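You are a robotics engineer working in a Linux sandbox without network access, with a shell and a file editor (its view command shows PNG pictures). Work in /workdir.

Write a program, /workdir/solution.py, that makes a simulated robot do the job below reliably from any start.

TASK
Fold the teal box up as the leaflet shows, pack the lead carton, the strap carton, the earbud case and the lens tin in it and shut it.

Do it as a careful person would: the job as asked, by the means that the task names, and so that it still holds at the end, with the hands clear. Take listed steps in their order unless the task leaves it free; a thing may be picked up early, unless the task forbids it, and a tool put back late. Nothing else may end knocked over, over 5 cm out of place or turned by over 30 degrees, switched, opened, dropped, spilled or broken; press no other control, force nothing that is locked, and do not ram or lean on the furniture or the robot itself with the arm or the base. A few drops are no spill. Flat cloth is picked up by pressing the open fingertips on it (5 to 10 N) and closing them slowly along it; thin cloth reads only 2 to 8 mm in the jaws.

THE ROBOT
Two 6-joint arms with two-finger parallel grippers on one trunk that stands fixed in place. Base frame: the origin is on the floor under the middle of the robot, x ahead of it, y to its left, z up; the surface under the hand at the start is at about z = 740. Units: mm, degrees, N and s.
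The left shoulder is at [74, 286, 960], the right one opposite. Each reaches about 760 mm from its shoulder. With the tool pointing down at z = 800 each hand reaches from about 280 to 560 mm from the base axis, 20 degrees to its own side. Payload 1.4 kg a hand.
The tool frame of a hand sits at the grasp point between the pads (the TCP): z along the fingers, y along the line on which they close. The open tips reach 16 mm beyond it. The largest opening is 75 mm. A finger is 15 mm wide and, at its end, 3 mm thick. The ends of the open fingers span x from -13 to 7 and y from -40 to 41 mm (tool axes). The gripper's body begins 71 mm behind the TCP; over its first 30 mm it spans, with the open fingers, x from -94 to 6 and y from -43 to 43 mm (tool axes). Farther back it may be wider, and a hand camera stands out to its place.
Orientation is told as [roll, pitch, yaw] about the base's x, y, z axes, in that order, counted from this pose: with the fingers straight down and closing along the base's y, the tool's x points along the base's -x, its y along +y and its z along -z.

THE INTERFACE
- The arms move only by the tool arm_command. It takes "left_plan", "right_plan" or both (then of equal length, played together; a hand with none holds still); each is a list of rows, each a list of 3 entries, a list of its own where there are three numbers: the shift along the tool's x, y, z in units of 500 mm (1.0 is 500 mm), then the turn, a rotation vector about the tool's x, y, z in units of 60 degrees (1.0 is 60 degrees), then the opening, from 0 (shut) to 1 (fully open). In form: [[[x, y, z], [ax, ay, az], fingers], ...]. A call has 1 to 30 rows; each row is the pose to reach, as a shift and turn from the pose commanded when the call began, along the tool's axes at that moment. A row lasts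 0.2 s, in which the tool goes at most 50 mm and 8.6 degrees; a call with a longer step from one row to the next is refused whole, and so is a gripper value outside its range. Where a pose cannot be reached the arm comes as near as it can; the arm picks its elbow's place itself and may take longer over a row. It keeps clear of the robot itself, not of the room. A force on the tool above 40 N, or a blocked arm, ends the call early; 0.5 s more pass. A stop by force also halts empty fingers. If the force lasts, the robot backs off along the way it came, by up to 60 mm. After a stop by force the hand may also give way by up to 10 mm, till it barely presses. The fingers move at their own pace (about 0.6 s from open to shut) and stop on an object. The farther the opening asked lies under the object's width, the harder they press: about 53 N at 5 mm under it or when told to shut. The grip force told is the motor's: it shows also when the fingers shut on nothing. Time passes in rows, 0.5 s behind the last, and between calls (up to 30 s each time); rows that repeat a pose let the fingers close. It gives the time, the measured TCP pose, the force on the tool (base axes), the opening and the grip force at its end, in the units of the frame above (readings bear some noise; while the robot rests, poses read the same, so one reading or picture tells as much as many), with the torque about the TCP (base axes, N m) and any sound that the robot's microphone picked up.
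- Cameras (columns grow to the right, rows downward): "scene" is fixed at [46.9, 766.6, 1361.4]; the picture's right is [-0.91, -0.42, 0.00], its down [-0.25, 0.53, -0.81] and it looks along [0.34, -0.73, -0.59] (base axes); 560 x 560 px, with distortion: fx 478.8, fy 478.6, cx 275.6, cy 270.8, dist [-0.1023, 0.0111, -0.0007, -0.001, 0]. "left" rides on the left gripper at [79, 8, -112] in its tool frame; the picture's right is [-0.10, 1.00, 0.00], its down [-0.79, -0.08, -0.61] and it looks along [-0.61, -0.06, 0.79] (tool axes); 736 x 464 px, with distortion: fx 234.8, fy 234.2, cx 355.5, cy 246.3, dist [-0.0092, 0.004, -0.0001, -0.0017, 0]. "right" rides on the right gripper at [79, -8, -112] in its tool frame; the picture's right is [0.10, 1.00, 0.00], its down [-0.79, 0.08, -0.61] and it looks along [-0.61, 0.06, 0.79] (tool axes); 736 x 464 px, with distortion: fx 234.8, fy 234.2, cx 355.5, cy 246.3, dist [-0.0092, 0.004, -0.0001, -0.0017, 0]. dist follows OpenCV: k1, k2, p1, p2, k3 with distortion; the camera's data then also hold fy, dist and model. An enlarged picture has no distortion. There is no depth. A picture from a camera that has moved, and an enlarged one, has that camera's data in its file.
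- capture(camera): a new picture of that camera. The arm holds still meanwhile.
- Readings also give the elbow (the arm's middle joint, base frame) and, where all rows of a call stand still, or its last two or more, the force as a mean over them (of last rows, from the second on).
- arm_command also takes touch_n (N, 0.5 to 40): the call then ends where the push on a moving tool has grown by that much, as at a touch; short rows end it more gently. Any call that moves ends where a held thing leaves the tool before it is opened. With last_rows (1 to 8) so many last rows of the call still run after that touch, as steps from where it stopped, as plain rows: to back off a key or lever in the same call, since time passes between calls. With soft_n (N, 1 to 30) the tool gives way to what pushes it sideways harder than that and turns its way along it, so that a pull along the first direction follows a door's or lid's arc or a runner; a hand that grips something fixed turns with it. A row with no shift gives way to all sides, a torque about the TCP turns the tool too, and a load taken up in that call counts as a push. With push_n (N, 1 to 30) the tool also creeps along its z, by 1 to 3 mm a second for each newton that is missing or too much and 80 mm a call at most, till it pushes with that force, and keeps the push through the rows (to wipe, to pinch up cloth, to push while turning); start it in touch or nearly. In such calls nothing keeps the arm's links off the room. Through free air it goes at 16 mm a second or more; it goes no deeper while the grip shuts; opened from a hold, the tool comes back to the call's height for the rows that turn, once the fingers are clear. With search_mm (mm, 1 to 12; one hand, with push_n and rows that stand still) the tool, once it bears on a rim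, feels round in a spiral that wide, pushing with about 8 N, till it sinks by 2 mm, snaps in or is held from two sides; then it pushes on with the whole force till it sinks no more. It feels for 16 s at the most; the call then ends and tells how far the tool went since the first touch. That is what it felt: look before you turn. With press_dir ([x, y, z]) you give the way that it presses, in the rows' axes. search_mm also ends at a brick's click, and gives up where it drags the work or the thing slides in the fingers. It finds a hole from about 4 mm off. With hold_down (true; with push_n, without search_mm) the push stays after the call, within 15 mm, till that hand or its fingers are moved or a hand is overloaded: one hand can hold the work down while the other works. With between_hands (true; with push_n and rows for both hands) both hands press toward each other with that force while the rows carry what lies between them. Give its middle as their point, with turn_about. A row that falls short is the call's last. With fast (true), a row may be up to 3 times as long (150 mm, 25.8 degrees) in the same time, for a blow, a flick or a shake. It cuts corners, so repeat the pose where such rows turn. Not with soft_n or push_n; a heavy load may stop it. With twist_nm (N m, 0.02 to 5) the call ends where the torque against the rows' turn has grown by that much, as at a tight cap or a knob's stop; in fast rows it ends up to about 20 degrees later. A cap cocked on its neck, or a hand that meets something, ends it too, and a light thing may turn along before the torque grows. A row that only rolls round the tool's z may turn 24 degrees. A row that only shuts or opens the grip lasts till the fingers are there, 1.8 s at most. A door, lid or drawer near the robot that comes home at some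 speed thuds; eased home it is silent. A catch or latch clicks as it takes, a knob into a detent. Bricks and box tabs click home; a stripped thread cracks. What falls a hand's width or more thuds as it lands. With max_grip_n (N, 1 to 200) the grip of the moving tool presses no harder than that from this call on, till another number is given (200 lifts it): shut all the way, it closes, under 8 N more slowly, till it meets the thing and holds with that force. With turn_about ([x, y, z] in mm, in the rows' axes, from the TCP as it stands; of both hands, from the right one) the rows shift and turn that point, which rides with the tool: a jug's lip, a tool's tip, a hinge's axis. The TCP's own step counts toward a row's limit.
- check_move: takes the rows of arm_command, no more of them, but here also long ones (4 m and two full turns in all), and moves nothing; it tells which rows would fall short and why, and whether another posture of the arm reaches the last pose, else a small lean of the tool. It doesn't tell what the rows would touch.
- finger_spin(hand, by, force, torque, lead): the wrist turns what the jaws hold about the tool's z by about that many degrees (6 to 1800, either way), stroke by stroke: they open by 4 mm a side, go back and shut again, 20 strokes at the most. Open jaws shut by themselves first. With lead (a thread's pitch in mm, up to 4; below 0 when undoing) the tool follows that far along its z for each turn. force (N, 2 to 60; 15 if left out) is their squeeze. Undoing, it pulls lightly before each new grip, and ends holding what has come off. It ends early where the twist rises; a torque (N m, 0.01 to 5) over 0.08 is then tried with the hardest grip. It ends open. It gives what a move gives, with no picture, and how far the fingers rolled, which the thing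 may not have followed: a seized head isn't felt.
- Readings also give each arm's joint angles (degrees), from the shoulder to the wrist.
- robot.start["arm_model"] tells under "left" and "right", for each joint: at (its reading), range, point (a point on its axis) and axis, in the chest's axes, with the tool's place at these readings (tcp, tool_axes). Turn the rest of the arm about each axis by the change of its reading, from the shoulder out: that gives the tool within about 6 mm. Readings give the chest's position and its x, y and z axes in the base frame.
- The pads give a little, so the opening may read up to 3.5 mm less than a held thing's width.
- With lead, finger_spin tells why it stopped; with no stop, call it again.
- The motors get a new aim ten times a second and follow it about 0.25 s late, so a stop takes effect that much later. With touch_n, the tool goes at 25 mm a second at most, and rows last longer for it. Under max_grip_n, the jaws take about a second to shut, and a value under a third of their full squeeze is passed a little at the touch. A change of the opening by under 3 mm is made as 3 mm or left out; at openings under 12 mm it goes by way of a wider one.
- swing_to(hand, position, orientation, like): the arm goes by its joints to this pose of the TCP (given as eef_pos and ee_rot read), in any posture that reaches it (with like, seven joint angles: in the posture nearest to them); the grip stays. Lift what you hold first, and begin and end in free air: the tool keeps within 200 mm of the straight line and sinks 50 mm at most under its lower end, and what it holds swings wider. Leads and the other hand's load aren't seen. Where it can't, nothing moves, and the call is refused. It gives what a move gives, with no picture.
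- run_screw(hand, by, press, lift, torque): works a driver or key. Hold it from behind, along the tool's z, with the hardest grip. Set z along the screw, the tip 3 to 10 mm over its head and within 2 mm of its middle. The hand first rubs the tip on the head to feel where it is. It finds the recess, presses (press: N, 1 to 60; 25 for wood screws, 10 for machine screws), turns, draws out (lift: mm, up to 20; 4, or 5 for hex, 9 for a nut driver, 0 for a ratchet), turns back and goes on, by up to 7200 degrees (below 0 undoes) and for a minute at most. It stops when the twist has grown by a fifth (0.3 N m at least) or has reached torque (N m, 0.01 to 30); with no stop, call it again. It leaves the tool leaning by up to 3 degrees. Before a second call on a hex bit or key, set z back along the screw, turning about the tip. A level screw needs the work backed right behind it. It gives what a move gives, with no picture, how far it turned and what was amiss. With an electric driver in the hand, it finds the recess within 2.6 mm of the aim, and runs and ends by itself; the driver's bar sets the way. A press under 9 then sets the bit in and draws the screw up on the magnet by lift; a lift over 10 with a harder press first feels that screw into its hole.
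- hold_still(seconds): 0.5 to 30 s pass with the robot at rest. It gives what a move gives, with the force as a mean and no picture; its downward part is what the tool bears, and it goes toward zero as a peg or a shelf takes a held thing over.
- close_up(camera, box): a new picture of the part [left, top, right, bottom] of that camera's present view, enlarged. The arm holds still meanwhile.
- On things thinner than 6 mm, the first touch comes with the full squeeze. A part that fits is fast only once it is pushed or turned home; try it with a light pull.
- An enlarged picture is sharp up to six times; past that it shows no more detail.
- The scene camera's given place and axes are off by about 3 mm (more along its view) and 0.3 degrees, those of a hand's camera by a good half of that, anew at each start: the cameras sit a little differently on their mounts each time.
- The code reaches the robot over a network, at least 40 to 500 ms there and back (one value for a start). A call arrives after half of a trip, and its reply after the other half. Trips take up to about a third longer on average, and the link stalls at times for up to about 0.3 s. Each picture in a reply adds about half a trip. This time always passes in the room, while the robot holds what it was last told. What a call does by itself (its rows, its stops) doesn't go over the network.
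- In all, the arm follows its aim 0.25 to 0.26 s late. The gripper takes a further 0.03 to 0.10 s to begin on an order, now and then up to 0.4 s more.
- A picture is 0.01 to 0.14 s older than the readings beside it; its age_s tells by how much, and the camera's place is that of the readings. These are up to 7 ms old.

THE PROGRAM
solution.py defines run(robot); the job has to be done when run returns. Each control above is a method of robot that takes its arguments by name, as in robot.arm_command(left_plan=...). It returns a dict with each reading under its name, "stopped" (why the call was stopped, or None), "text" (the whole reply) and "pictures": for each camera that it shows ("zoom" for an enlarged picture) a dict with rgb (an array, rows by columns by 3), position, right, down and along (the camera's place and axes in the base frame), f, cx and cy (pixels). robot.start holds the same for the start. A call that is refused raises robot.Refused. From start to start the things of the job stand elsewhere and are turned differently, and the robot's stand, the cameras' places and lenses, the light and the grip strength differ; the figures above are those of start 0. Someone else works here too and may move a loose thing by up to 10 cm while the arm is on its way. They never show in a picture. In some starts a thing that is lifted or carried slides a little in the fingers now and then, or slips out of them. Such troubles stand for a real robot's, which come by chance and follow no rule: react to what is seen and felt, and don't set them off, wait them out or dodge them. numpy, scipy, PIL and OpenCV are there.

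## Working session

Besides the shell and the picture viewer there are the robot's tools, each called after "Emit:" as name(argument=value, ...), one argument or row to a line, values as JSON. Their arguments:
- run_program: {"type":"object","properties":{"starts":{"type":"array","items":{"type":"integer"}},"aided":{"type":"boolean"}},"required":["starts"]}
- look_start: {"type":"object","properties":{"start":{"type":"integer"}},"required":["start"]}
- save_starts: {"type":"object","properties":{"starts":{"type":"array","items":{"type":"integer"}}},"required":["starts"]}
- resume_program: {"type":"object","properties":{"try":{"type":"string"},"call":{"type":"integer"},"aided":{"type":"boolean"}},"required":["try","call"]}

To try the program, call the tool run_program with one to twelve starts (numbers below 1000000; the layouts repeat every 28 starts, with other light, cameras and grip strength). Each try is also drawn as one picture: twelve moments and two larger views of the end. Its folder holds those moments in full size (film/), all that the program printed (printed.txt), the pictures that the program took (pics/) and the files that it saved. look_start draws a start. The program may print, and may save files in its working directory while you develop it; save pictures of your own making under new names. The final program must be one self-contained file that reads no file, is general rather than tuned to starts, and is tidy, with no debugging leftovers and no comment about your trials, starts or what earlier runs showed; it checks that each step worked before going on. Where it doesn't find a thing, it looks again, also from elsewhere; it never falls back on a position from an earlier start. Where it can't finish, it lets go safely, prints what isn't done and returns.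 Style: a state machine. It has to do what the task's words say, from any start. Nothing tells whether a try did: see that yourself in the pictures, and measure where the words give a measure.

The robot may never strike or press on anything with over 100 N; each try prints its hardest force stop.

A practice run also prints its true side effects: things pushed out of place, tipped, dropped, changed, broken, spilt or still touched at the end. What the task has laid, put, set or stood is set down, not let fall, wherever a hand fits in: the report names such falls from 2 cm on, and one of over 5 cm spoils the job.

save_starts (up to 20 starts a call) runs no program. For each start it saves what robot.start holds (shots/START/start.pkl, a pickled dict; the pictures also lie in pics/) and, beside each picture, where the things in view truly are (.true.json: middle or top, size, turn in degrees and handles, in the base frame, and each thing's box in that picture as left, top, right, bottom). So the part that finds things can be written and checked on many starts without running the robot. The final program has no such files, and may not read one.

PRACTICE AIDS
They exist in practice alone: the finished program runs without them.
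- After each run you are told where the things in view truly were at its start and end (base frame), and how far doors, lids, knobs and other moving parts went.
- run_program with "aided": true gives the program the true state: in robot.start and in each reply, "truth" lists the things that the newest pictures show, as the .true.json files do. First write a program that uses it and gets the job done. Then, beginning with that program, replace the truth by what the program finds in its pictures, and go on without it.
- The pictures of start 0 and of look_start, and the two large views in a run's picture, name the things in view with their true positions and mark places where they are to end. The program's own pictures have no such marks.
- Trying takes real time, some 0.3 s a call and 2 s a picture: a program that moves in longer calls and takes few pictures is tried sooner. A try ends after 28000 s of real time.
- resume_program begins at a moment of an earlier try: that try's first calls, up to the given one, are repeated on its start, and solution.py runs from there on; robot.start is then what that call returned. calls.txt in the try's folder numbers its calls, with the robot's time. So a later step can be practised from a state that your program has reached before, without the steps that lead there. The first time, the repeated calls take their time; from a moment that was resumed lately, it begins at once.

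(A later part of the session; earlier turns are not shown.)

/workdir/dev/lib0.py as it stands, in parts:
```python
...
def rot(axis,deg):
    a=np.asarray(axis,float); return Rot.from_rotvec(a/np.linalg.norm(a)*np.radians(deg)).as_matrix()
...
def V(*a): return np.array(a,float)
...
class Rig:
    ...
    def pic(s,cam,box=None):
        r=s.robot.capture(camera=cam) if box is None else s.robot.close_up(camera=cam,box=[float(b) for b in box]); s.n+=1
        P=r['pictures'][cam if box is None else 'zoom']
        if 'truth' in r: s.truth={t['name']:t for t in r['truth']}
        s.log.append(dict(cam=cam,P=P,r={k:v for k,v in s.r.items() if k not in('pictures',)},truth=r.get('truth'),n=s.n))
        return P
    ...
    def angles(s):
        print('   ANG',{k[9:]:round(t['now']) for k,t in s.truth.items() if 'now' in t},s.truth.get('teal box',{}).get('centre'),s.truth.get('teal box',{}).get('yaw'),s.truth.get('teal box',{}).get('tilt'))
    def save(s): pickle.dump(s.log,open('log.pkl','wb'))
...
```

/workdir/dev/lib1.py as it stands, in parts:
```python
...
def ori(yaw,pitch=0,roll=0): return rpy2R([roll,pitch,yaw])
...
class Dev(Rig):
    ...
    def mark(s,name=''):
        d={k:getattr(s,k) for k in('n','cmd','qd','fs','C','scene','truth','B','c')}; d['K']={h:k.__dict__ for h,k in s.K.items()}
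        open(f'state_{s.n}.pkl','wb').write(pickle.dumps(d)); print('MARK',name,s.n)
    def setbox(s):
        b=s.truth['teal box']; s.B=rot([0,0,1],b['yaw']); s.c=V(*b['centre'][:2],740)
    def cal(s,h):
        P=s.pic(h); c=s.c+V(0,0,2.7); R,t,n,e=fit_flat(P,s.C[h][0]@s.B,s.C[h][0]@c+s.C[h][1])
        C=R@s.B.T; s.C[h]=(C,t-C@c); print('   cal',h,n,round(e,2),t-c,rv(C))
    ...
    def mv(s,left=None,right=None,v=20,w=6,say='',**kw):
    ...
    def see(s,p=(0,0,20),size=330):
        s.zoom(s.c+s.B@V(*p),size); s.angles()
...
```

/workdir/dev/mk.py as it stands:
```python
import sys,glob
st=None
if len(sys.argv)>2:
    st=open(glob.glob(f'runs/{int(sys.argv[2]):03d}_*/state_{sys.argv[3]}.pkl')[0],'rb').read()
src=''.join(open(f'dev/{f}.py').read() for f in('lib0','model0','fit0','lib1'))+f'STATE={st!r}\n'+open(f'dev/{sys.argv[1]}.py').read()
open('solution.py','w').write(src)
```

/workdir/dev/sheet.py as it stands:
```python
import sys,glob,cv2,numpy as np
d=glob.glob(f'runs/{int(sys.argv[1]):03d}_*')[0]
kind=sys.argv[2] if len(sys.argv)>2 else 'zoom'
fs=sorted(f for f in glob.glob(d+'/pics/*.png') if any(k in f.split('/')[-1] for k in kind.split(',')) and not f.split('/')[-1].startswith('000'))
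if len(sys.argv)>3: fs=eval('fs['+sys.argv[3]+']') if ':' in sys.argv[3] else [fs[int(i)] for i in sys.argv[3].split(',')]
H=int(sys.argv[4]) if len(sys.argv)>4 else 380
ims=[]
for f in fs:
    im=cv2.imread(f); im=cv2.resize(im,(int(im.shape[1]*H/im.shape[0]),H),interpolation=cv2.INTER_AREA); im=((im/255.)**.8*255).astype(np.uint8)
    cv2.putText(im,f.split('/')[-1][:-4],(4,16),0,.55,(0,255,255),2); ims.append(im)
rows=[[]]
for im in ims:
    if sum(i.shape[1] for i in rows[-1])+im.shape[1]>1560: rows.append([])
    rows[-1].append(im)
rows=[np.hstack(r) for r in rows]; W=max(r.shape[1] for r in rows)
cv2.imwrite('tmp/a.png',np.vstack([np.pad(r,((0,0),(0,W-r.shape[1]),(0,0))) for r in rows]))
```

Emit:
run_program(
  starts=[9],
  aided=true,
)

```text
start 9: the program ran to its end; ended at 17 s after 24 calls; force stops 0; side effects: order box left side is still touched; picture: runs/008_start9/film.png
truly, at the start (base frame, mm): teal box middle [458.0, 20.0, 742.0], turned 14.0 degrees; lead carton middle [567.0, -281.0, 750.0], turned 11.0 degrees; teal box inside top [458.0, 22.0, 743.0], turned 14.0 degrees; strap carton middle [431.0, -235.0, 748.0], turned -114.0 degrees; earbud case middle [673.0, -199.0, 750.0], turned 43.0 degrees; lens tin middle [368.0, -323.0, 749.0], turned -74.0 degrees; teal box left back ear middle [314.0, 90.0, 742.0], turned to -0.0 degrees (shut 90.0, open 0.0); teal box left side middle [339.0, -10.0, 742.0], turned to -0.0 degrees (shut 90.0, open 0.0); teal box left lid wing middle [300.0, 191.0, 741.0], turned to 0.0 degrees (shut 90.0, open 0.0); teal box left front ear middle [364.0, -109.0, 742.0], turned to -0.0 degrees (shut 90.0, open 0.0); teal box back wall middle [433.0, 120.0, 742.0], turned to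 -0.1 degrees (shut 90.0, open 0.0); teal box lid middle [410.0, 215.0, 741.0], turned to 0.1 degrees (shut 90.0, open 0.0); teal box inner wall middle [497.0, -138.0, 742.0], turned to 0.0 degrees (shut 90.0, open 0.0); teal box wall top middle [490.0, -109.0, 742.0], turned to -0.0 degrees (shut 90.0, open 0.0); teal box front wall middle [483.0, -80.0, 742.0], turned to 0.0 degrees (shut 90.0, open 0.0); teal box lid flap middle [387.0, 306.0, 741.0], turned to -0.0 degrees (shut 90.0, open 0.0)
truly, at the end (base frame, mm): teal box middle [479.0, 25.0, 742.0], turned 17.0 degrees; lead carton middle [567.0, -281.0, 750.0], turned 11.0 degrees; teal box inside top [478.0, 27.0, 743.0], turned 17.0 degrees; strap carton middle [431.0, -235.0, 748.0], turned -114.0 degrees; earbud case middle [673.0, -199.0, 750.0], turned 43.0 degrees; lens tin middle [368.0, -323.0, 749.0], turned -74.0 degrees; teal box left side middle [361.0, -10.0, 741.0], turned to -0.1 degrees (shut 90.0, open 0.0); teal box left back ear middle [332.0, 88.0, 742.0], turned to 0.8 degrees (shut 90.0, open 0.0); teal box left front ear middle [391.0, -108.0, 742.0], turned to 0.3 degrees (shut 90.0, open 0.0); teal box back wall middle [449.0, 124.0, 742.0], turned to 0.0 degrees (shut 90.0, open 0.0); teal box front wall middle [509.0, -74.0, 742.0], turned to -0.0 degrees (shut 90.0, open 0.0); teal box left lid wing middle [312.0, 189.0, 742.0], turned to 0.0 degrees (shut 90.0, open 0.0); teal box wall top middle [517.0, -102.0, 742.0], turned to 0.0 degrees (shut 90.0, open 0.0); teal box inner wall middle [526.0, -130.0, 742.0], turned to 0.0 degrees (shut 90.0, open 0.0); teal box lid middle [421.0, 218.0, 742.0], turned to 0.0 degrees (shut 90.0, open 0.0); teal box right side middle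 [597.0, 61.0, 742.0], turned to 0.0 degrees (shut 90.0, open 0.0)
truly, parts that move: teal box left back ear turns from 90 (shut) to 0 (open) degrees: -0 at the start, -0 to 0.8 on the way, 0.8 at the end; teal box left side turns from 90 (shut) to 0 (open) degrees: -0 at the start, -0.1 to 0.1 on the way, -0.1 at the end; teal box left lid wing turns from 90 (shut) to 0 (open) degrees: 0 at the start, 0 to 0 on the way, 0 at the end; teal box left front ear turns from 90 (shut) to 0 (open) degrees: -0 at the start, -0 to 0.3 on the way, 0.3 at the end; teal box back wall turns from 90 (shut) to 0 (open) degrees: -0.1 at the start, -0.1 to 0 on the way, 0 at the end; teal box lid turns from 90 (shut) to 0 (open) degrees: 0.1 at the start, -0 to 0.1 on the way, 0 at the end; teal box inner wall turns from 90 (shut) to 0 (open) degrees: 0 at the start, 0 to 0 on the way, 0 at the end; teal box wall top turns from 90 (shut) to 0 (open) degrees: -0 at the start, -0 to -0 on the way, 0 at the end
 10. ] [ 0.7 -0.3  0.6] F [-0.5  2.1  9.6] gap 65.0 q [ 49  42 100  26  87 -26] 
   ANG {'left side': 0, 'left back ear': 0, 'left front ear': 0, 'back wall': 0, 'front wall': 0, 'wall top': 0, 'left lid wing': 0, 'inner wall': 0, 'lid': 0, 'right side': 0} [456.0, 19.0, 741.0] 14.0 0
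[12]  l tip [-122.1    2.3    2.1] err [-0.1  2.3 10.1] [ 0.6 -0.5  0.6] F [-0.4  2.7 10.4] gap 58.5 q [ 50  42 100  25  87 -26] 
   ANG {'left side': 0, 'left back ear': 0, 'left front ear': 0, 'back wall': 0, 'front wall': 0, 'wall top': 0, 'left lid wing': 0, 'inner wall': 0, 'lid': 0, 'right side': 0} [455.0, 18.0, 741.0] 14.0 0
[14]  l tip [-122.4    1.7    2. ] err [-0.4  1.7 10. ] [ 0.5 -0.7  0.6] F [-0.8  0.5  9.3] gap 50.1 q [ 50  42 100  25  87 -26] 
   ANG {'left side': 0, 'left back ear': 0, 'left front ear': 0, 'back wall': 0, 'front wall': 0, 'wall top': 0, 'left lid wing': 0, 'inner wall': 0, 'lid': 0, 'right side': 0} [459.0, 19.0, 741.0] 14.0 0
[16]  l tip [-121.8    0.1    2.1] err [ 0.2  0.  10.1] [ 0.2 -0.7  0.5] F [-1.1  1.   8.9] gap 40.6 q [ 50  42 100  25  87 -26] 
   ANG {'left side': 0, 'left back ear': 0, 'left front ear': 0, 'back wall': 0, 'front wall': 0, 'wall top': 0, 'left lid wing': 0, 'inner wall': 0, 'lid': 0, 'right side': 0} [463.0, 20.0, 741.0] 15.0 0
[18]  l tip [-122.2   -1.7    2.6] err [-0.2 -1.7 10.6] [-0.1 -0.8  0.5] F [-1.5  1.6  9.7] gap 24.4 q [ 50  42 100  25  87 -26] 
   ANG {'left side': 0, 'left back ear': 0, 'left front ear': 0, 'back wall': 0, 'front wall': 0, 'wall top': 0, 'left lid wing': 0, 'inner wall': 0, 'lid': 0, 'right side': 0} [470.0, 23.0, 741.0] 16.0 0
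[20]  l tip [-122.9   -2.7    3. ] err [-0.9 -2.7 11. ] [-0.3 -0.7  0.3] F [-1.5  1.5  9.6] gap 11.5 q [ 50  42 100  25  87 -26] 
   ANG {'left side': 0, 'left back ear': 1, 'left front ear': 0, 'back wall': 0, 'front wall': 0, 'wall top': 0, 'left lid wing': 0, 'inner wall': 0, 'lid': 0, 'right side': 0} [475.0, 24.0, 741.0] 16.0 0
[22]  l tip [-123.8   -4.3    3.4] err [-1.8 -4.3 11.4] [-0.6 -0.5  0.4] F [-1.9  1.2 10.2] gap 0.0 q [ 50  42 100  24  86 -26] 
   ANG {'left side': 0, 'left back ear': 1, 'left front ear': 0, 'back wall': 0, 'front wall': 0, 'left lid wing': 0, 'wall top': 0, 'inner wall': 0, 'lid': 0, 'right side': 0} [479.0, 25.0, 742.0] 17.0 0
   ANG {'left side': 0, 'left back ear': 1, 'left front ear': 0, 'back wall': 0, 'front wall': 0, 'left lid wing': 0, 'wall top': 0, 'inner wall': 0, 'lid': 0, 'right side': 0} [479.0, 25.0, 742.0] 17.0 0
```

```bash
cd /workdir; head -14 runs/008*/printed.txt | grep -v ANG; python3 dev/sheet.py 8 zoom,left 1,2,3,5,7,11 300
```

```text
[1]  r tip [-231.8 -273.9  212.3] err [-1.1 -1.7  2.3] [-0.4 -0.5 -0.9] F [ 1.4 -0.6  1.2] gap 75.0 q [  0   2 105  72  90   1] 
[2]  l tip [-123.8    2.2   67.6] err [-1.8  2.2 -2.4] [0.6 0.4 0.9] F [-0.4  0.8  0.7] gap 75.0 q [ 48  34  95  38  83 -27] 
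   cal left 151 0.09 [-0.7 -2.5  2.4] [ 1.3 -0.2 -0.4]
[4]  l tip [-123.9    5.3   11.3] err [-1.9  5.3 -3.7] [ 1.1  0.4 -0.3] F [0.2 0.8 1.9] gap 75.0 q [ 48  41  98  30  84 -28] 
   cal left 136 0.09 [-1.1 -2.5  2.9] [ 1.3 -0.3  0. ]
MARK  5
[6]  l tip [-123.5    3.7    2.6] err [-1.5  3.7  1.6] [0.8 0.2 0.4] F [-0.2 -0.4  4.7] gap 75.0 q [ 49  42 100  26  86 -26] 
[8]  l tip [-123.3    3.5    2. ] err [-1.3  3.5 10. ] [ 0.8 -0.1  0.6] F [ 0.1  1.4 10.8] gap 75.0 q [ 49  42 100  26  87 -26] 
[10]  l tip [-122.5    2.8    2. ] err [-0.5  2.8 10. ] [ 0.7 -0.3  0.6] F [-0.5  2.1  9.6] gap 65.0 q [ 49  42 100  26  87 -26] 
[12]  l tip [-122.1    2.3    2.1] err [-0.1  2.3 10.1] [ 0.6 -0.5  0.6] F [-0.4  2.7 10.4] gap 58.5 q [ 50  42 100  25  87 -26] 
[14]  l tip [-122.4    1.7    2. ] err [-0.4  1.7 10. ] [ 0.5 -0.7  0.6] F [-0.8  0.5  9.3] gap 50.1 q [ 50  42 100  25  87 -26] 
```

View /workdir/tmp/a.png

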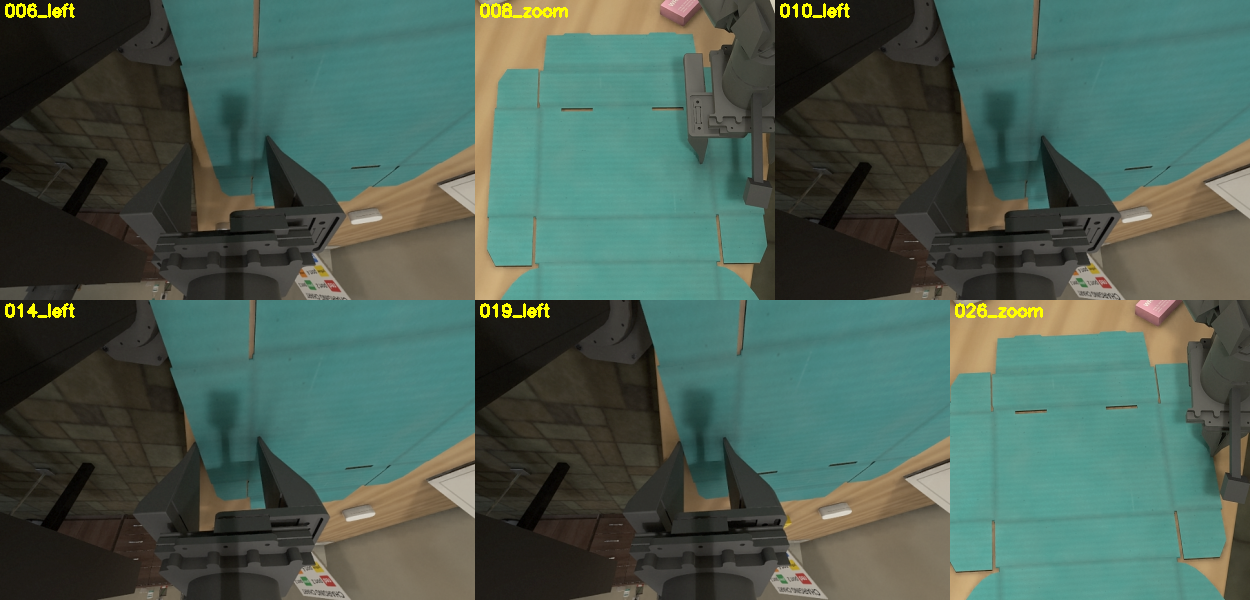

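```bash
cd /workdir; cat > dev/e5.py <<'E'
def run(robot):
    G=Dev(robot)
    Rr=ori(60,-25); R=rot([0,1,0],-15)@ori(-90,-15)
    G.mv(left=[(V(-140,20,70),R,0)],right=[(V(0,-110,70),Rr,0)]); G.cal('left'); G.cal('right')
    G.mv(left=[(V(-160,20,15),R)],right=[(V(0,-110,10),Rr)]); G.cal('left')
    G.mv(left=[(V(-160,20,-3),R)],right=[(V(0,-110,-14),Rr)],v=4); G.mark()
    G.mv(left=[(V(-143,20,-1),R)],v=3); G.pic('left'); G.angles()
    def arc(a,r): return V(-96.6-r*np.cos(np.radians(a)),20,r*np.sin(np.radians(a)))
    for a in(10,25,45):
        G.mv(left=[(arc(a,45),R)],v=3); G.pic('left'); G.angles()
    for a in(45,70,90,110,130,150,170):
        G.mv(left=[(arc(b,40),rot([0,1,0],np.clip(b-70,0,40))@R) for b in range(40,a+1,10)],v=5); G.pic('left'); G.angles()
        G.mv(left=[(arc(b,42),rot([0,1,0],np.clip(b-70,0,40))@R) for b in range(a,39,-10)]+[(V(-160,20,30),R)],v=6); G.pic('left'); G.angles()
        G.mv(left=[(V(-160,20,10),R)],v=6)
    G.see()
E
python3 dev/mk.py e5; sed -i "s/print('   ANG',{k\[9:\]:round(t\['now'\]) for k,t in s.truth.items() if 'now' in t}/print('   ANG',{k[9:]:round(t['now']) for k,t in s.truth.items() if abs(t.get('now',0))>1.5}/" dev/lib0.py; python3 dev/mk.py e5
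```

```text
(no output)
```

Emit:
run_program(
  starts=[9],
  aided=true,
)

```text
start 9: the program ran to its end; ended at 93 s after 52 calls; force stops 0; side effects: order box front is still touched; picture: runs/009_start9/film.png
truly, at the start (base frame, mm): teal box middle [458.0, 20.0, 742.0], turned 14.0 degrees; lead carton middle [567.0, -281.0, 750.0], turned 11.0 degrees; teal box inside top [458.0, 22.0, 743.0], turned 14.0 degrees; strap carton middle [431.0, -235.0, 748.0], turned -114.0 degrees; earbud case middle [673.0, -199.0, 750.0], turned 43.0 degrees; lens tin middle [368.0, -323.0, 749.0], turned -74.0 degrees; teal box left back ear middle [314.0, 90.0, 742.0], turned to -0.0 degrees (shut 90.0, open 0.0); teal box left side middle [339.0, -10.0, 742.0], turned to -0.0 degrees (shut 90.0, open 0.0); teal box left lid wing middle [300.0, 191.0, 741.0], turned to 0.0 degrees (shut 90.0, open 0.0); teal box left front ear middle [364.0, -109.0, 742.0], turned to -0.0 degrees (shut 90.0, open 0.0); teal box back wall middle [433.0, 120.0, 742.0], turned to -0.1 degrees (shut 90.0, open 0.0); teal box lid middle [410.0, 215.0, 741.0], turned to 0.1 degrees (shut 90.0, open 0.0); teal box inner wall middle [497.0, -138.0, 742.0], turned to 0.0 degrees (shut 90.0, open 0.0); teal box wall top middle [490.0, -109.0, 742.0], turned to -0.0 degrees (shut 90.0, open 0.0); teal box front wall middle [483.0, -80.0, 742.0], turned to 0.0 degrees (shut 90.0, open 0.0); teal box lid flap middle [387.0, 306.0, 741.0], turned to -0.0 degrees (shut 90.0, open 0.0)
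truly, at the end (base frame, mm): teal box middle [459.0, 21.0, 742.0], turned 14.0 degrees; lead carton middle [567.0, -281.0, 750.0], turned 11.0 degrees; teal box inside top [459.0, 22.0, 743.0], turned 14.0 degrees; strap carton middle [431.0, -235.0, 748.0], turned -114.0 degrees; earbud case middle [673.0, -199.0, 750.0], turned 43.0 degrees; lens tin middle [368.0, -323.0, 749.0], turned -74.0 degrees; teal box front wall middle [484.0, -80.0, 741.0], turned to -0.0 degrees (shut 90.0, open 0.0); teal box wall top middle [491.0, -109.0, 741.0], turned to 0.4 degrees (shut 90.0, open 0.0); teal box inner wall middle [498.0, -137.0, 742.0], turned to 0.0 degrees (shut 90.0, open 0.0); teal box left side middle [339.0, -9.0, 742.0], turned to 0.0 degrees (shut 90.0, open 0.0); teal box left back ear middle [315.0, 90.0, 742.0], turned to -0.0 degrees (shut 90.0, open 0.0); teal box left front ear middle [364.0, -109.0, 742.0], turned to 0.0 degrees (shut 90.0, open 0.0); teal box right front ear middle [603.0, -49.0, 742.0], turned to 0.0 degrees (shut 90.0, open 0.0); teal box right side middle [578.0, 51.0, 742.0], turned to 0.0 degrees (shut 90.0, open 0.0); teal box back wall middle [434.0, 121.0, 742.0], turned to -0.1 degrees (shut 90.0, open 0.0); teal box left lid wing middle [300.0, 192.0, 741.0], turned to 0.0 degrees (shut 90.0, open 0.0)
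truly, parts that move: teal box left back ear turns from 90 (shut) to 0 (open) degrees: -0 at the start, -0 to -0 on the way, -0 at the end; teal box left side turns from 90 (shut) to 0 (open) degrees: -0 at the start, -0 to -0 on the way, 0 at the end; teal box left lid wing turns from 90 (shut) to 0 (open) degrees: 0 at the start, 0 to 0 on the way, 0 at the end; teal box left front ear turns from 90 (shut) to 0 (open) degrees: -0 at the start, -0 to -0 on the way, 0 at the end; teal box back wall turns from 90 (shut) to 0 (open) degrees: -0.1 at the start, -0.1 to -0.1 on the way, -0.1 at the end; teal box lid turns from 90 (shut) to 0 (open) degrees: 0.1 at the start, 0 to 0.1 on the way, 0 at the end; teal box inner wall turns from 90 (shut) to 0 (open) degrees: 0 at the start, 0 to 0 on the way, 0 at the end; teal box wall top turns from 90 (shut) to 0 (open) degrees: -0 at the start, -0 to 0.4 on the way, 0.4 at the end
 115  17 100 -20] 
   ANG {} [458.0, 20.0, 742.0] 14.0 0
[24]  l tip [-160.5   24.3    7.6] err [-0.5  4.3 -2.4] [0.6 0.1 0.5] F [0.2 0.4 1.8] gap 0.0 q [ 59  33 116  13 101 -20] 
[25]  l tip [-94.4  21.1  38.8] err [ 2.2  1.1 -1.2] [-0.1 -0.4 -0.1] F [-3.   3.2  0.6] gap 0.0 q [ 42  39  94  38  79 -32] 
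   ANG {} [458.0, 20.0, 742.0] 14.0 0
[27]  l tip [-160.4   21.8   28.1] err [-0.4  1.8 -1.9] [ 0.2 -0.1  0.4] F [ 1.7 -2.3 -1.9] gap 0.0 q [ 59  30 115  17 101 -20] 
   ANG {} [458.0, 20.0, 742.0] 14.0 0
[29]  l tip [-160.9   24.9    6.8] err [-0.8  4.8 -3.2] [0.9 0.  0.5] F [ 0.2 -0.6  1.5] gap 0.0 q [ 59  33 116  14 101 -20] 
[30]  l tip [-85.7  20.6  41.3] err [-2.8  0.6  3.7] [ 0.2 -0.2 -0.5] F [-4.4  3.3  1.6] gap 0.0 q [ 35  54  69  62  63 -39] 
   ANG {} [458.0, 20.0, 742.0] 14.0 0
[32]  l tip [-159.3   21.5   28.5] err [ 0.7  1.4 -1.5] [-0.   0.1  0.3] F [ 1.5 -2.7 -1.6] gap 0.0 q [ 59  30 115  17 100 -20] 
   ANG {} [458.0, 20.0, 742.0] 14.0 0
[34]  l tip [-160.1   23.6    7.6] err [-0.1  3.5 -2.4] [0.6 0.2 0.5] F [-0.6 -0.2  1.5] gap 0.0 q [ 59  33 116  14 101 -20] 
[35]  l tip [-74.8  21.9  32.3] err [-3.9  1.9  1.7] [ 0.3  1.2 -0.4] F [-4.4  4.3  0.2] gap 0.0 q [ 33  58  64  64  62 -41] 
   ANG {} [459.0, 20.0, 742.0] 14.0 0
[37]  l tip [-159.9   21.1   28.4] err [ 0.1  1.1 -1.6] [-0.   0.1  0.3] F [ 1.2 -3.  -1.7] gap 0.0 q [ 59  30 115  17 100 -20] 
   ANG {} [459.0, 20.0, 742.0] 14.0 0
[39]  l tip [-161.2   24.2    7.5] err [-1.2  4.1 -2.5] [0.6 0.1 0.3] F [ 0.  -0.2  1.7] gap 0.0 q [ 59  33 116  13 101 -20] 
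[40]  l tip [-64.3  21.8  21.2] err [-2.4  1.8  1.3] [ 0.   0.8 -0.2] F [-4.7  3.6  1. ] gap 0.0 q [ 32  61  62  64  62 -42] 
   ANG {} [459.0, 20.0, 742.0] 14.0 0
[42]  l tip [-159.8   19.    29.8] err [ 0.2 -1.  -0.2] [-0.5  0.1  0.3] F [ 1.1 -3.8 -1.8] gap 0.0 q [ 59  30 115  17 100 -20] 
   ANG {} [459.0, 21.0, 742.0] 14.0 0
[44]  l tip [-160.8   23.7    7.6] err [-0.8  3.6 -2.4] [0.6 0.1 0.4] F [ 0.4 -0.2  1.8] gap 0.0 q [ 59  33 116  13 101 -20] 
[46]  l tip [-55.9  16.6   8.7] err [ 1.3 -3.4  1.7] [-0.9 -0.3 -0.4] F [-3.3  1.6  1.1] gap 0.0 q [ 32  63  60  62  62 -42] 
   ANG {} [459.0, 21.0, 742.0] 14.0 0
[49]  l tip [-160.7   23.7   28.2] err [-0.7  3.7 -1.8] [0.3 0.1 0.1] F [ 1.5 -2.6 -1.9] gap 0.0 q [ 59  30 115  17 100 -20] 
   ANG {} [459.0, 21.0, 742.0] 14.0 0
[51]  l tip [-161.    23.6    7.2] err [-1.   3.5 -2.8] [0.6 0.1 0.4] F [ 0.5 -0.5  1.7] gap 0.0 q [ 59  33 116  13 101 -20] 
   ANG {} [459.0, 21.0, 742.0] 14.0 0
```

```bash
cd /workdir; head -22 runs/009*/printed.txt | grep -v ANG; python3 dev/sheet.py 9 left 1,2,3,4 380
```

```text
[1]  l tip [-142.8   25.9   66.1] err [-2.8  5.9 -3.9] [1.  0.9 0.7] F [ 0.6  0.2 -0.1] gap 0.0 q [ 55  25 112  24  98 -23] 
[1]  r tip [  -3.2 -109.6   66.9] err [-3.2  0.4 -3.1] [-0.2  0.6 -0.8] F [-2.9 -0.3 -0.3] gap 0.0 q [ 23  42  84  38  71 -47] 
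   cal left 156 0.11 [ 0.1 -1.2  2.8] [ 1.1 -0.2  0.1]
   cal right 213 0.12 [ 2.2  4.4 -2.5] [-0.3  1.7 -1.9]
[4]  l tip [-162.1   24.3   10.3] err [-2.1  4.3 -4.7] [0.5 0.3 0.1] F [0.5 0.1 1.4] gap 0.0 q [ 59  32 116  14 100 -21] 
[4]  r tip [  -4.4 -110.5    6.9] err [-4.4 -0.5 -3.1] [0.1 0.9 0.1] F [ 0.8 -0.3  2. ] gap 0.0 q [ 24  49  86  30  71 -46] 
   cal left 139 0.08 [-0.9 -1.4  3.7] [ 1.2 -0.4  0.5]
[6]  l tip [-160.6   23.8   -2.3] err [-0.6  3.8  0.7] [ 0.7 -0.   0.2] F [-0.4  0.6  3.2] gap 0.0 q [ 59  35 116  11 101 -20] 
[6]  r tip [  -1.6 -109.4    5.2] err [-1.6  0.6 19.2] [ 0.3  0.5 -0.6] F [-1.9 -1.9 11.6] gap 0.0 q [ 24  50  86  29  71 -45] 
MARK  6
[7]  l tip [-157.5   24.8   -2.4] err [-14.5   4.8  -1.4] [ 1.4  2.3 -1.4] F [-5.   3.6  6.3] gap 0.0 q [ 58  35 115  13  98 -23] 
[9]  l tip [-155.6   24.6    0.5] err [-14.7   4.6  -7.3] [ 1.3  3.2 -1.5] F [-3.1  0.6 -2.3] gap 0.0 q [ 57  35 114  15  97 -23] 
[11]  l tip [-142.2   18.8   16.7] err [-4.8 -1.3 -2.3] [-0.1  1.5 -0.7] F [-0.9  0.  -2. ] gap 0.0 q [ 56  33 113  15  98 -24] 
[13]  l tip [-132.6   18.7   29.8] err [-4.2 -1.3 -2. ] [-0.1  1.  -0.8] F [-0.7  0.2 -1.7] gap 0.0 q [ 55  31 112  18  98 -25] 
[15]  l tip [-130.6   17.4   25.1] err [-3.4 -2.6 -0.7] [-0.4  0.8 -1.1] F [-0.3  0.9  1.2] gap 0.0 q [ 54  32 112  17  98 -26] 
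[17]  l tip [-160.    22.6   28.7] err [-0.   2.5 -1.3] [0.4 0.3 0.1] F [ 1.6 -3.  -1.3] gap 0.0 q [ 59  30 115  17 100 -20] 
```

View /workdir/tmp/a.png

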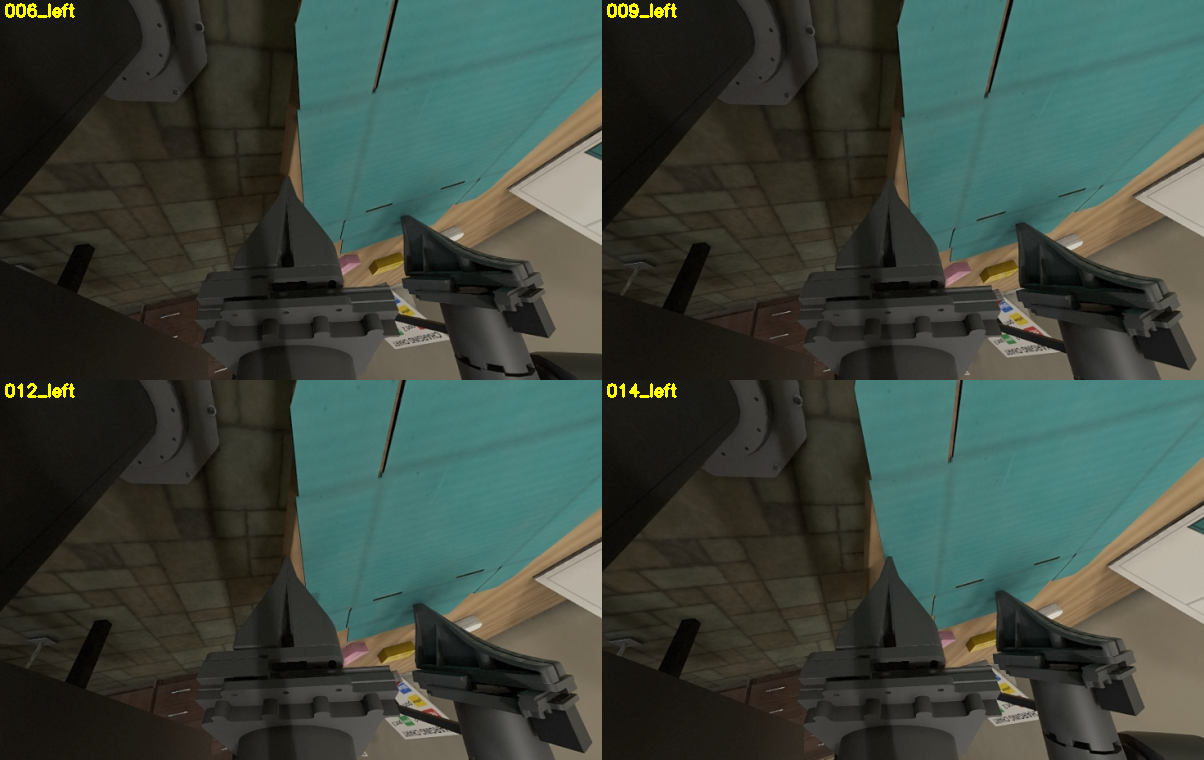

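```bash
cd /workdir; cat > dev/e5.py <<'E'
def run(robot):
    G=Dev(robot)
    Rr=ori(60,-25); R=rot([0,1,0],5)@ori(-90,-15)
    G.mv(left=[(V(150,20,70),R,0)],right=[(V(-20,-110,70),Rr,0)]); G.cal('left'); G.cal('right')
    G.mv(left=[(V(160,20,15),R)],right=[(V(-20,-110,10),Rr)]); G.cal('left')
    G.mv(left=[(V(160,20,-3),R)],right=[(V(-20,-110,-14),Rr)],v=4); G.mark()
    G.mv(left=[(V(145,20,-2),R)],v=3);
    G.mv(left=[(V(130,20,-2),R)],v=3); G.pic('left'); G.angles()
    def arc(a,r): return V(96.6+r*np.cos(np.radians(a)),20,r*np.sin(np.radians(a)))
    for z in(5,12,20,28):
        G.mv(left=[(V(128-z/4,20,z),R)],v=3); G.pic('left'); G.angles()
    G.see()
E
python3 dev/mk.py e5
```

```text
(no output)
```

Emit:
run_program(
  starts=[9],
  aided=true,
)

```text
start 9: the program ran to its end; ended at 30 s after 18 calls; force stops 0; side effects: order box front is still touched; picture: runs/010_start9/film.png
truly, at the start (base frame, mm): teal box middle [458.0, 20.0, 742.0], turned 14.0 degrees; lead carton middle [567.0, -281.0, 750.0], turned 11.0 degrees; teal box inside top [458.0, 22.0, 743.0], turned 14.0 degrees; strap carton middle [431.0, -235.0, 748.0], turned -114.0 degrees; earbud case middle [673.0, -199.0, 750.0], turned 43.0 degrees; lens tin middle [368.0, -323.0, 749.0], turned -74.0 degrees; teal box left back ear middle [314.0, 90.0, 742.0], turned to -0.0 degrees (shut 90.0, open 0.0); teal box left side middle [339.0, -10.0, 742.0], turned to -0.0 degrees (shut 90.0, open 0.0); teal box left lid wing middle [300.0, 191.0, 741.0], turned to 0.0 degrees (shut 90.0, open 0.0); teal box left front ear middle [364.0, -109.0, 742.0], turned to -0.0 degrees (shut 90.0, open 0.0); teal box back wall middle [433.0, 120.0, 742.0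], turned to -0.1 degrees (shut 90.0, open 0.0); teal box lid middle [410.0, 215.0, 741.0], turned to 0.1 degrees (shut 90.0, open 0.0); teal box inner wall middle [497.0, -138.0, 742.0], turned to 0.0 degrees (shut 90.0, open 0.0); teal box wall top middle [490.0, -109.0, 742.0], turned to -0.0 degrees (shut 90.0, open 0.0); teal box front wall middle [483.0, -80.0, 742.0], turned to 0.0 degrees (shut 90.0, open 0.0); teal box lid flap middle [387.0, 306.0, 741.0], turned to -0.0 degrees (shut 90.0, open 0.0)
truly, at the end (base frame, mm): teal box middle [459.0, 21.0, 741.0], turned 14.0 degrees; lead carton middle [567.0, -281.0, 750.0], turned 11.0 degrees; teal box inside top [458.0, 22.0, 743.0], turned 14.0 degrees; strap carton middle [431.0, -235.0, 748.0], turned -114.0 degrees; earbud case middle [673.0, -199.0, 750.0], turned 43.0 degrees; lens tin middle [368.0, -323.0, 749.0], turned -74.0 degrees; teal box front wall middle [484.0, -80.0, 741.0], turned to -0.1 degrees (shut 90.0, open 0.0); teal box wall top middle [491.0, -108.0, 741.0], turned to 0.7 degrees (shut 90.0, open 0.0); teal box inner wall middle [498.0, -137.0, 742.0], turned to 0.0 degrees (shut 90.0, open 0.0); teal box right side middle [578.0, 51.0, 742.0], turned to -0.0 degrees (shut 90.0, open 0.0); teal box right back ear middle [553.0, 150.0, 742.0], turned to 0.6 degrees (shut 90.0, open 0.0); teal box left front ear middle [364.0, -109.0, 742.0], turned to 0.0 degrees (shut 90.0, open 0.0); teal box back wall middle [434.0, 121.0, 742.0], turned to 0.0 degrees (shut 90.0, open 0.0); teal box left side middle [339.0, -9.0, 742.0], turned to 0.0 degrees (shut 90.0, open 0.0); teal box right front ear middle [603.0, -49.0, 742.0], turned to 0.0 degrees (shut 90.0, open 0.0); teal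 box right lid wing middle [518.0, 246.0, 742.0], turned to -0.0 degrees (shut 90.0, open 0.0)
truly, parts that move: teal box left back ear turns from 90 (shut) to 0 (open) degrees: -0 at the start, -0 to -0 on the way, -0 at the end; teal box left side turns from 90 (shut) to 0 (open) degrees: -0 at the start, -0 to -0 on the way, 0 at the end; teal box left lid wing turns from 90 (shut) to 0 (open) degrees: 0 at the start, 0 to 0 on the way, 0 at the end; teal box left front ear turns from 90 (shut) to 0 (open) degrees: -0 at the start, -0 to -0 on the way, 0 at the end; teal box back wall turns from 90 (shut) to 0 (open) degrees: -0.1 at the start, -0.1 to 0.1 on the way, 0 at the end; teal box lid turns from 90 (shut) to 0 (open) degrees: 0.1 at the start, 0.1 to 0.1 on the way, 0.1 at the end; teal box inner wall turns from 90 (shut) to 0 (open) degrees: 0 at the start, 0 to 0 on the way, 0 at the end; teal box wall top turns from 90 (shut) to 0 (open) degrees: -0 at the start, -0 to 0.7 on the way, 0.7 at the end
   IK bad left 52
[1]  l tip [103.5  53.7  54.4] err [-2.7  3.  -5.1] [0.6 0.7 0.9] F [ 1.4 -0.8 -0.5] gap 0.0 q [ 21  70  33  70  75 -52] 
[1]  r tip [ -21.2 -109.    68.5] err [-1.2  1.  -1.5] [-0.1  0.2  0.2] F [-2.8 -0.4 -0.2] gap 0.0 q [ 24  38  91  35  71 -48] 
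   cal left 161 0.08 [-0.5  1.5 -0.2] [ 1.6  0.4 -0.3]
   cal right 218 0.12 [ 2.4  3.9 -3.4] [-0.3  1.8 -1.9]
   IK bad left 56
[4]  l tip [108.9  55.5   3.6] err [-3.7  3.  -5. ] [ 0.5  0.6 -0.2] F [-2.4  1.2  1.1] gap 0.0 q [ 21  75  33  65  76 -54] 
[4]  r tip [ -25.9 -110.4    6.7] err [-5.9 -0.4 -3.3] [-0.   1.2  0.1] F [ 0.9 -0.6  2.8] gap 0.0 q [ 24  46  93  27  71 -45] 
   cal left 132 0.22 [-0.4  1.4  0.3] [ 2.  -0.  -0.1]
   IK bad left 60
[6]  l tip [118.1  50.8   0.6] err [ 5.7 -2.4  8.4] [-0.8 -1.3 -0.2] F [-4.1  1.5  3.9] gap 0.0 q [ 21  81  22  70  77 -54] 
[6]  r tip [ -24.7 -109.6    5. ] err [-4.7  0.4 19. ] [ 0.2  1.1 -0.8] F [-3.2 -2.1 14.9] gap 0.0 q [ 24  46  93  26  71 -44] 
MARK  6
   IK bad left 47
[7]  l tip [117.2  41.9   7.6] err [ 6.2 -2.5 13.1] [-0.8 -1.5  0.4] F [0.  0.6 0.5] gap 0.0 q [ 22  84  15  73  77 -52] 
   IK bad left 36
[8]  l tip [104.2  44.    8.2] err [ 3.9  2.  13.5] [ 0.5 -1.1  0.3] F [-3.6  3.4  0.2] gap 0.0 q [ 23  79  24  71  78 -52] 
   ANG {} [459.0, 21.0, 741.0] 14.0 0
   IK bad left 36
[10]  l tip [97.2 46.8  3. ] err [-2.2  6.3  1.4] [1.4 0.1 0.5] F [ 4.8 -2.8  0.6] gap 0.0 q [ 23  79  25  71  78 -51] 
   ANG {} [459.0, 21.0, 741.0] 14.0 0
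   IK bad left 34
[12]  l tip [110.   36.3  25.7] err [ 8.5 -1.4 17. ] [-0.5 -2.2  0.6] F [-0.2  0.4  0.9] gap 0.0 q [ 23  82  16  75  78 -51] 
   ANG {} [459.0, 21.0, 741.0] 14.0 0
   IK bad left 33
[14]  l tip [93.4 46.9 11.6] err [-2.6  6.5 -4. ] [1.6 0.4 0.4] F [-1.7  1.4 -0.4] gap 0.0 q [ 23  77  27  71  78 -51] 
   ANG {} [459.0, 21.0, 741.0] 14.0 0
   IK bad left 34
[16]  l tip [95.4 43.8 26. ] err [0.1 4.3 2.7] [ 1.1 -0.2  0.5] F [ 1.6 -0.8 -0.8] gap 0.0 q [ 24  78  23  74  78 -51] 
   ANG {} [459.0, 21.0, 741.0] 14.0 0
   ANG {} [459.0, 21.0, 741.0] 14.0 0
```

```bash
cd /workdir; cat > dev/e5.py <<'E'
def run(robot):
    G=Dev(robot)
    Rr=ori(60,-25); R=rot([0,1,0],-15)@ori(-90,-15)
    G.mv(left=[(V(-140,20,70),R,0)],right=[(V(-30,50,70),ori(40,-30),0)][:0]); G.cal('left')
    G.mv(left=[(V(-60,60,10),ori(-90,-15),75)]);G.mv(left=[(V(-60,60,-8)),][:0]+[(V(-60,60,-8),)],v=4); G.mv(left=[(V(-20,60,-8),)],v=6); G.mv(left=[(V(-30,60,70),)],v=10)
    G.pic('left'); G.angles(); G.setbox()
    G.mv(left=[(V(-160,20,70),R,0)],right=[(V(-20,-110,70),Rr,0)]); G.cal('left'); G.cal('right')
    G.mv(left=[(V(-160,20,15),R)],right=[(V(-20,-110,10),Rr)]); G.cal('left')
    G.mv(left=[(V(-160,20,-1),R)],right=[(V(-20,-110,-14),Rr)],v=4); G.mark()
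    G.mv(left=[(V(-145,20,-1),R)],v=3);
    G.mv(left=[(V(-130,20,-1),R)],v=3); G.pic('left'); G.angles()
    for z in(6,14,22,30):
        G.mv(left=[(V(-128+z/3,20,z),R)],v=3); G.pic('left'); G.angles()
    G.mark()
E
python3 dev/mk.py e5
```

```text
(no output)
```

Emit:
run_program(
  starts=[9],
  aided=true,
)

```text
start 9: the program ran to its end; ended at 27 s after 24 calls; force stops 0; side effects: order box front is still touched; picture: runs/011_start9/film.png
truly, at the start (base frame, mm): teal box middle [458.0, 20.0, 742.0], turned 14.0 degrees; lead carton middle [567.0, -281.0, 750.0], turned 11.0 degrees; teal box inside top [458.0, 22.0, 743.0], turned 14.0 degrees; strap carton middle [431.0, -235.0, 748.0], turned -114.0 degrees; earbud case middle [673.0, -199.0, 750.0], turned 43.0 degrees; lens tin middle [368.0, -323.0, 749.0], turned -74.0 degrees; teal box left back ear middle [314.0, 90.0, 742.0], turned to -0.0 degrees (shut 90.0, open 0.0); teal box left side middle [339.0, -10.0, 742.0], turned to -0.0 degrees (shut 90.0, open 0.0); teal box left lid wing middle [300.0, 191.0, 741.0], turned to 0.0 degrees (shut 90.0, open 0.0); teal box left front ear middle [364.0, -109.0, 742.0], turned to -0.0 degrees (shut 90.0, open 0.0); teal box back wall middle [433.0, 120.0, 742.0], turned to -0.1 degrees (shut 90.0, open 0.0); teal box lid middle [410.0, 215.0, 741.0], turned to 0.1 degrees (shut 90.0, open 0.0); teal box inner wall middle [497.0, -138.0, 742.0], turned to 0.0 degrees (shut 90.0, open 0.0); teal box wall top middle [490.0, -109.0, 742.0], turned to -0.0 degrees (shut 90.0, open 0.0); teal box front wall middle [483.0, -80.0, 742.0], turned to 0.0 degrees (shut 90.0, open 0.0); teal box lid flap middle [387.0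, 306.0, 741.0], turned to -0.0 degrees (shut 90.0, open 0.0)
truly, at the end (base frame, mm): teal box middle [491.0, 23.0, 741.0], turned 12.0 degrees; lead carton middle [567.0, -281.0, 750.0], turned 11.0 degrees; teal box inside top [491.0, 25.0, 743.0], turned 12.0 degrees; strap carton middle [431.0, -235.0, 748.0], turned -114.0 degrees; earbud case middle [673.0, -199.0, 750.0], turned 43.0 degrees; lens tin middle [368.0, -323.0, 749.0], turned -74.0 degrees; teal box front wall middle [513.0, -78.0, 741.0], turned to -0.0 degrees (shut 90.0, open 0.0); teal box wall top middle [520.0, -107.0, 741.0], turned to 0.3 degrees (shut 90.0, open 0.0); teal box left side middle [371.0, -3.0, 741.0], turned to 0.0 degrees (shut 90.0, open 0.0); teal box inner wall middle [526.0, -136.0, 742.0], turned to 0.0 degrees (shut 90.0, open 0.0); teal box left back ear middle [349.0, 97.0, 742.0], turned to 0.1 degrees (shut 90.0, open 0.0); teal box left front ear middle [393.0, -104.0, 742.0], turned to 0.1 degrees (shut 90.0, open 0.0); teal box right front ear middle [633.0, -51.0, 742.0], turned to 0.1 degrees (shut 90.0, open 0.0); teal box back wall middle [469.0, 124.0, 742.0], turned to -0.0 degrees (shut 90.0, open 0.0); teal box right side middle [612.0, 49.0, 742.0], turned to 0.1 degrees (shut 90.0, open 0.0); teal box left lid wing middle [338.0, 199.0, 742.0], turned to 0.0 degrees (shut 90.0, open 0.0)
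truly, parts that move: teal box left back ear turns from 90 (shut) to 0 (open) degrees: -0 at the start, -0 to 0.1 on the way, 0.1 at the end; teal box left side turns from 90 (shut) to 0 (open) degrees: -0 at the start, -0 to 0.1 on the way, 0 at the end; teal box left lid wing turns from 90 (shut) to 0 (open) degrees: 0 at the start, 0 to 0 on the way, 0 at the end; teal box left front ear turns from 90 (shut) to 0 (open) degrees: -0 at the start, -0 to 0.1 on the way, 0.1 at the end; teal box back wall turns from 90 (shut) to 0 (open) degrees: -0.1 at the start, -0.1 to 0 on the way, -0 at the end; teal box lid turns from 90 (shut) to 0 (open) degrees: 0.1 at the start, 0 to 0.1 on the way, 0 at the end; teal box inner wall turns from 90 (shut) to 0 (open) degrees: 0 at the start, 0 to 0 on the way, 0 at the end; teal box wall top turns from 90 (shut) to 0 (open) degrees: -0 at the start, -0 to 0.3 on the way, 0.3 at the end
l left 155 0.11 [ 0.2 -1.5  2.7] [ 1.1 -0.3  0.1]
[3]  l tip [-58.5  62.4   7.4] err [ 1.5  2.4 -2.6] [ 0.2 -0.2  0.3] F [-2.6  2.9  1.5] gap 75.0 q [ 36  39 102  27  82 -39] 
[4]  l tip [-60.   61.5   0.6] err [-0.   1.5  8.6] [-0.   0.3 -0.2] F [-0.1  1.7  7.8] gap 75.0 q [ 36  40 103  26  81 -39] 
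[5]  l tip [-26.5  55.3   1.1] err [-6.5 -4.7  9.1] [-0.5  1.1 -0.7] F [-4.9  2.9  5.7] gap 74.8 q [ 33  45  93  32  80 -43] 
[6]  l tip [-32.5  59.3  69. ] err [-2.5 -0.7 -1. ] [-0.6  0.7  0.2] F [ 0.5  1.1 -2.4] gap 75.0 q [ 33  36  92  42  80 -42] 
   ANG {} [484.0, 21.0, 742.0] 14.0 0
[8]  l tip [-161.8   20.9   67.6] err [-1.8  0.9 -2.4] [0.1 0.2 0.1] F [ 0.9 -3.  -1.5] gap 0.0 q [ 56  27 109  26  99 -24] 
[8]  r tip [ -22.4 -110.6   66.4] err [-2.3 -0.6 -3.6] [-0.1  0.8 -0.8] F [-4.4 -1.6 -0.7] gap 0.0 q [ 22  43  82  39  71 -48] 
   cal left 168 0.07 [0.3 0.  4.2] [ 1.1 -0.4  0.2]
   cal right 258 0.11 [ 1.9  3.5 -2.7] [-0.3  1.8 -2.2]
[11]  l tip [-163.7   23.8   11.2] err [-3.7  3.8 -3.8] [0.7 0.4 0.2] F [-0.2  0.1  0.9] gap 0.0 q [ 56  34 113  15  99 -24] 
[11]  r tip [ -25.3 -110.4    6.5] err [-5.3 -0.4 -3.5] [ 0.1  1.  -0.1] F [0.1 0.2 1.1] gap 0.0 q [ 23  50  85  31  71 -46] 
   cal left 140 0.07 [0.2 0.6 3.6] [ 1.2 -0.3  0.3]
[13]  l tip [-163.2   22.9    1.3] err [-3.2  2.9  2.3] [0.5 0.2 0.1] F [-1.3 -0.3  6.6] gap 0.0 q [ 56  36 113  13  99 -24] 
[13]  r tip [ -22.7 -109.     4.8] err [-2.7  1.  18.8] [ 0.2  0.4 -0.7] F [-3.2 -2.5 11.4] gap 0.0 q [ 23  50  85  30  71 -45] 
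MARK  13
[14]  l tip [-162.    22.6    0.9] err [-17.    2.6   1.9] [ 1.2  2.9 -1.1] F [-6.4  4.   7.7] gap 0.0 q [ 54  36 111  15  96 -26] 
[15]  l tip [-159.2   23.1    0.5] err [-29.2   3.1   1.5] [ 1.2  5.4 -1.8] F [-8.6  4.3  9.1] gap 0.0 q [ 53  37 110  17  94 -27] 
   ANG {} [484.0, 21.0, 742.0] 14.0 0
[17]  l tip [-134.7   21.3    6.4] err [-8.7  1.3  0.4] [ 0.2  2.2 -1.1] F [-0.7  0.2 -0.2] gap 0.0 q [ 51  37 109  16  96 -29] 
   ANG {} [491.0, 23.0, 741.0] 12.0 0
[19]  l tip [-128.4   18.4   10.9] err [-5.1 -1.6 -3.1] [-0.2  1.3 -0.9] F [-0.2 -1.1 -2.3] gap 0.0 q [ 50  37 108  16  96 -29] 
   ANG {} [491.0, 23.0, 741.0] 12.0 0
[21]  l tip [-125.1   18.9   19.8] err [-4.4 -1.1 -2.2] [-0.4  1.2 -0.9] F [-1.  -0.  -2.1] gap 0.0 q [ 50  36 108  17  96 -30] 
   ANG {} [491.0, 23.0, 741.0] 12.0 0
[23]  l tip [-122.    19.3   27.3] err [-4.  -0.7 -2.7] [-0.2  1.1 -0.8] F [-1.4  0.2 -2.3] gap 0.0 q [ 50  35 107  19  96 -30] 
   ANG {} [491.0, 23.0, 741.0] 12.0 0
MARK  24
```

```bash
cd /workdir; cat > dev/e6.py <<'E'
def run(robot):
    G=Dev(robot)
    R=ori(-90,-15)
    def pose(ui,z,a,g):
        Q=rot([0,1,0],a); return (V(ui,0,z)+Q@V(-g/2,0,0),Q@R,g)
    G.mv(left=[pose(-80,4,-2,75)],v=4)
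    G.mv(left=[pose(-80,-6,-2,75)],v=4)
    G.mv(left=[pose(-86,-6,-2,62)]*2,v=4); G.pic('left'); G.angles()
    for a,g,ui in((5,59,-87),(12,56,-88),(20,53,-89),(30,50,-90)):
        G.mv(left=[pose(ui,-6,a,g)],v=3,w=2); G.pic('left'); G.angles()
    G.mark()
    G.mv(left=[pose(-88,-6,30,65)]*2,v=3,w=2); G.pic('left'); G.angles()
    G.see()
E
python3 dev/mk.py e6 8 5
```

```text
(no output)
```

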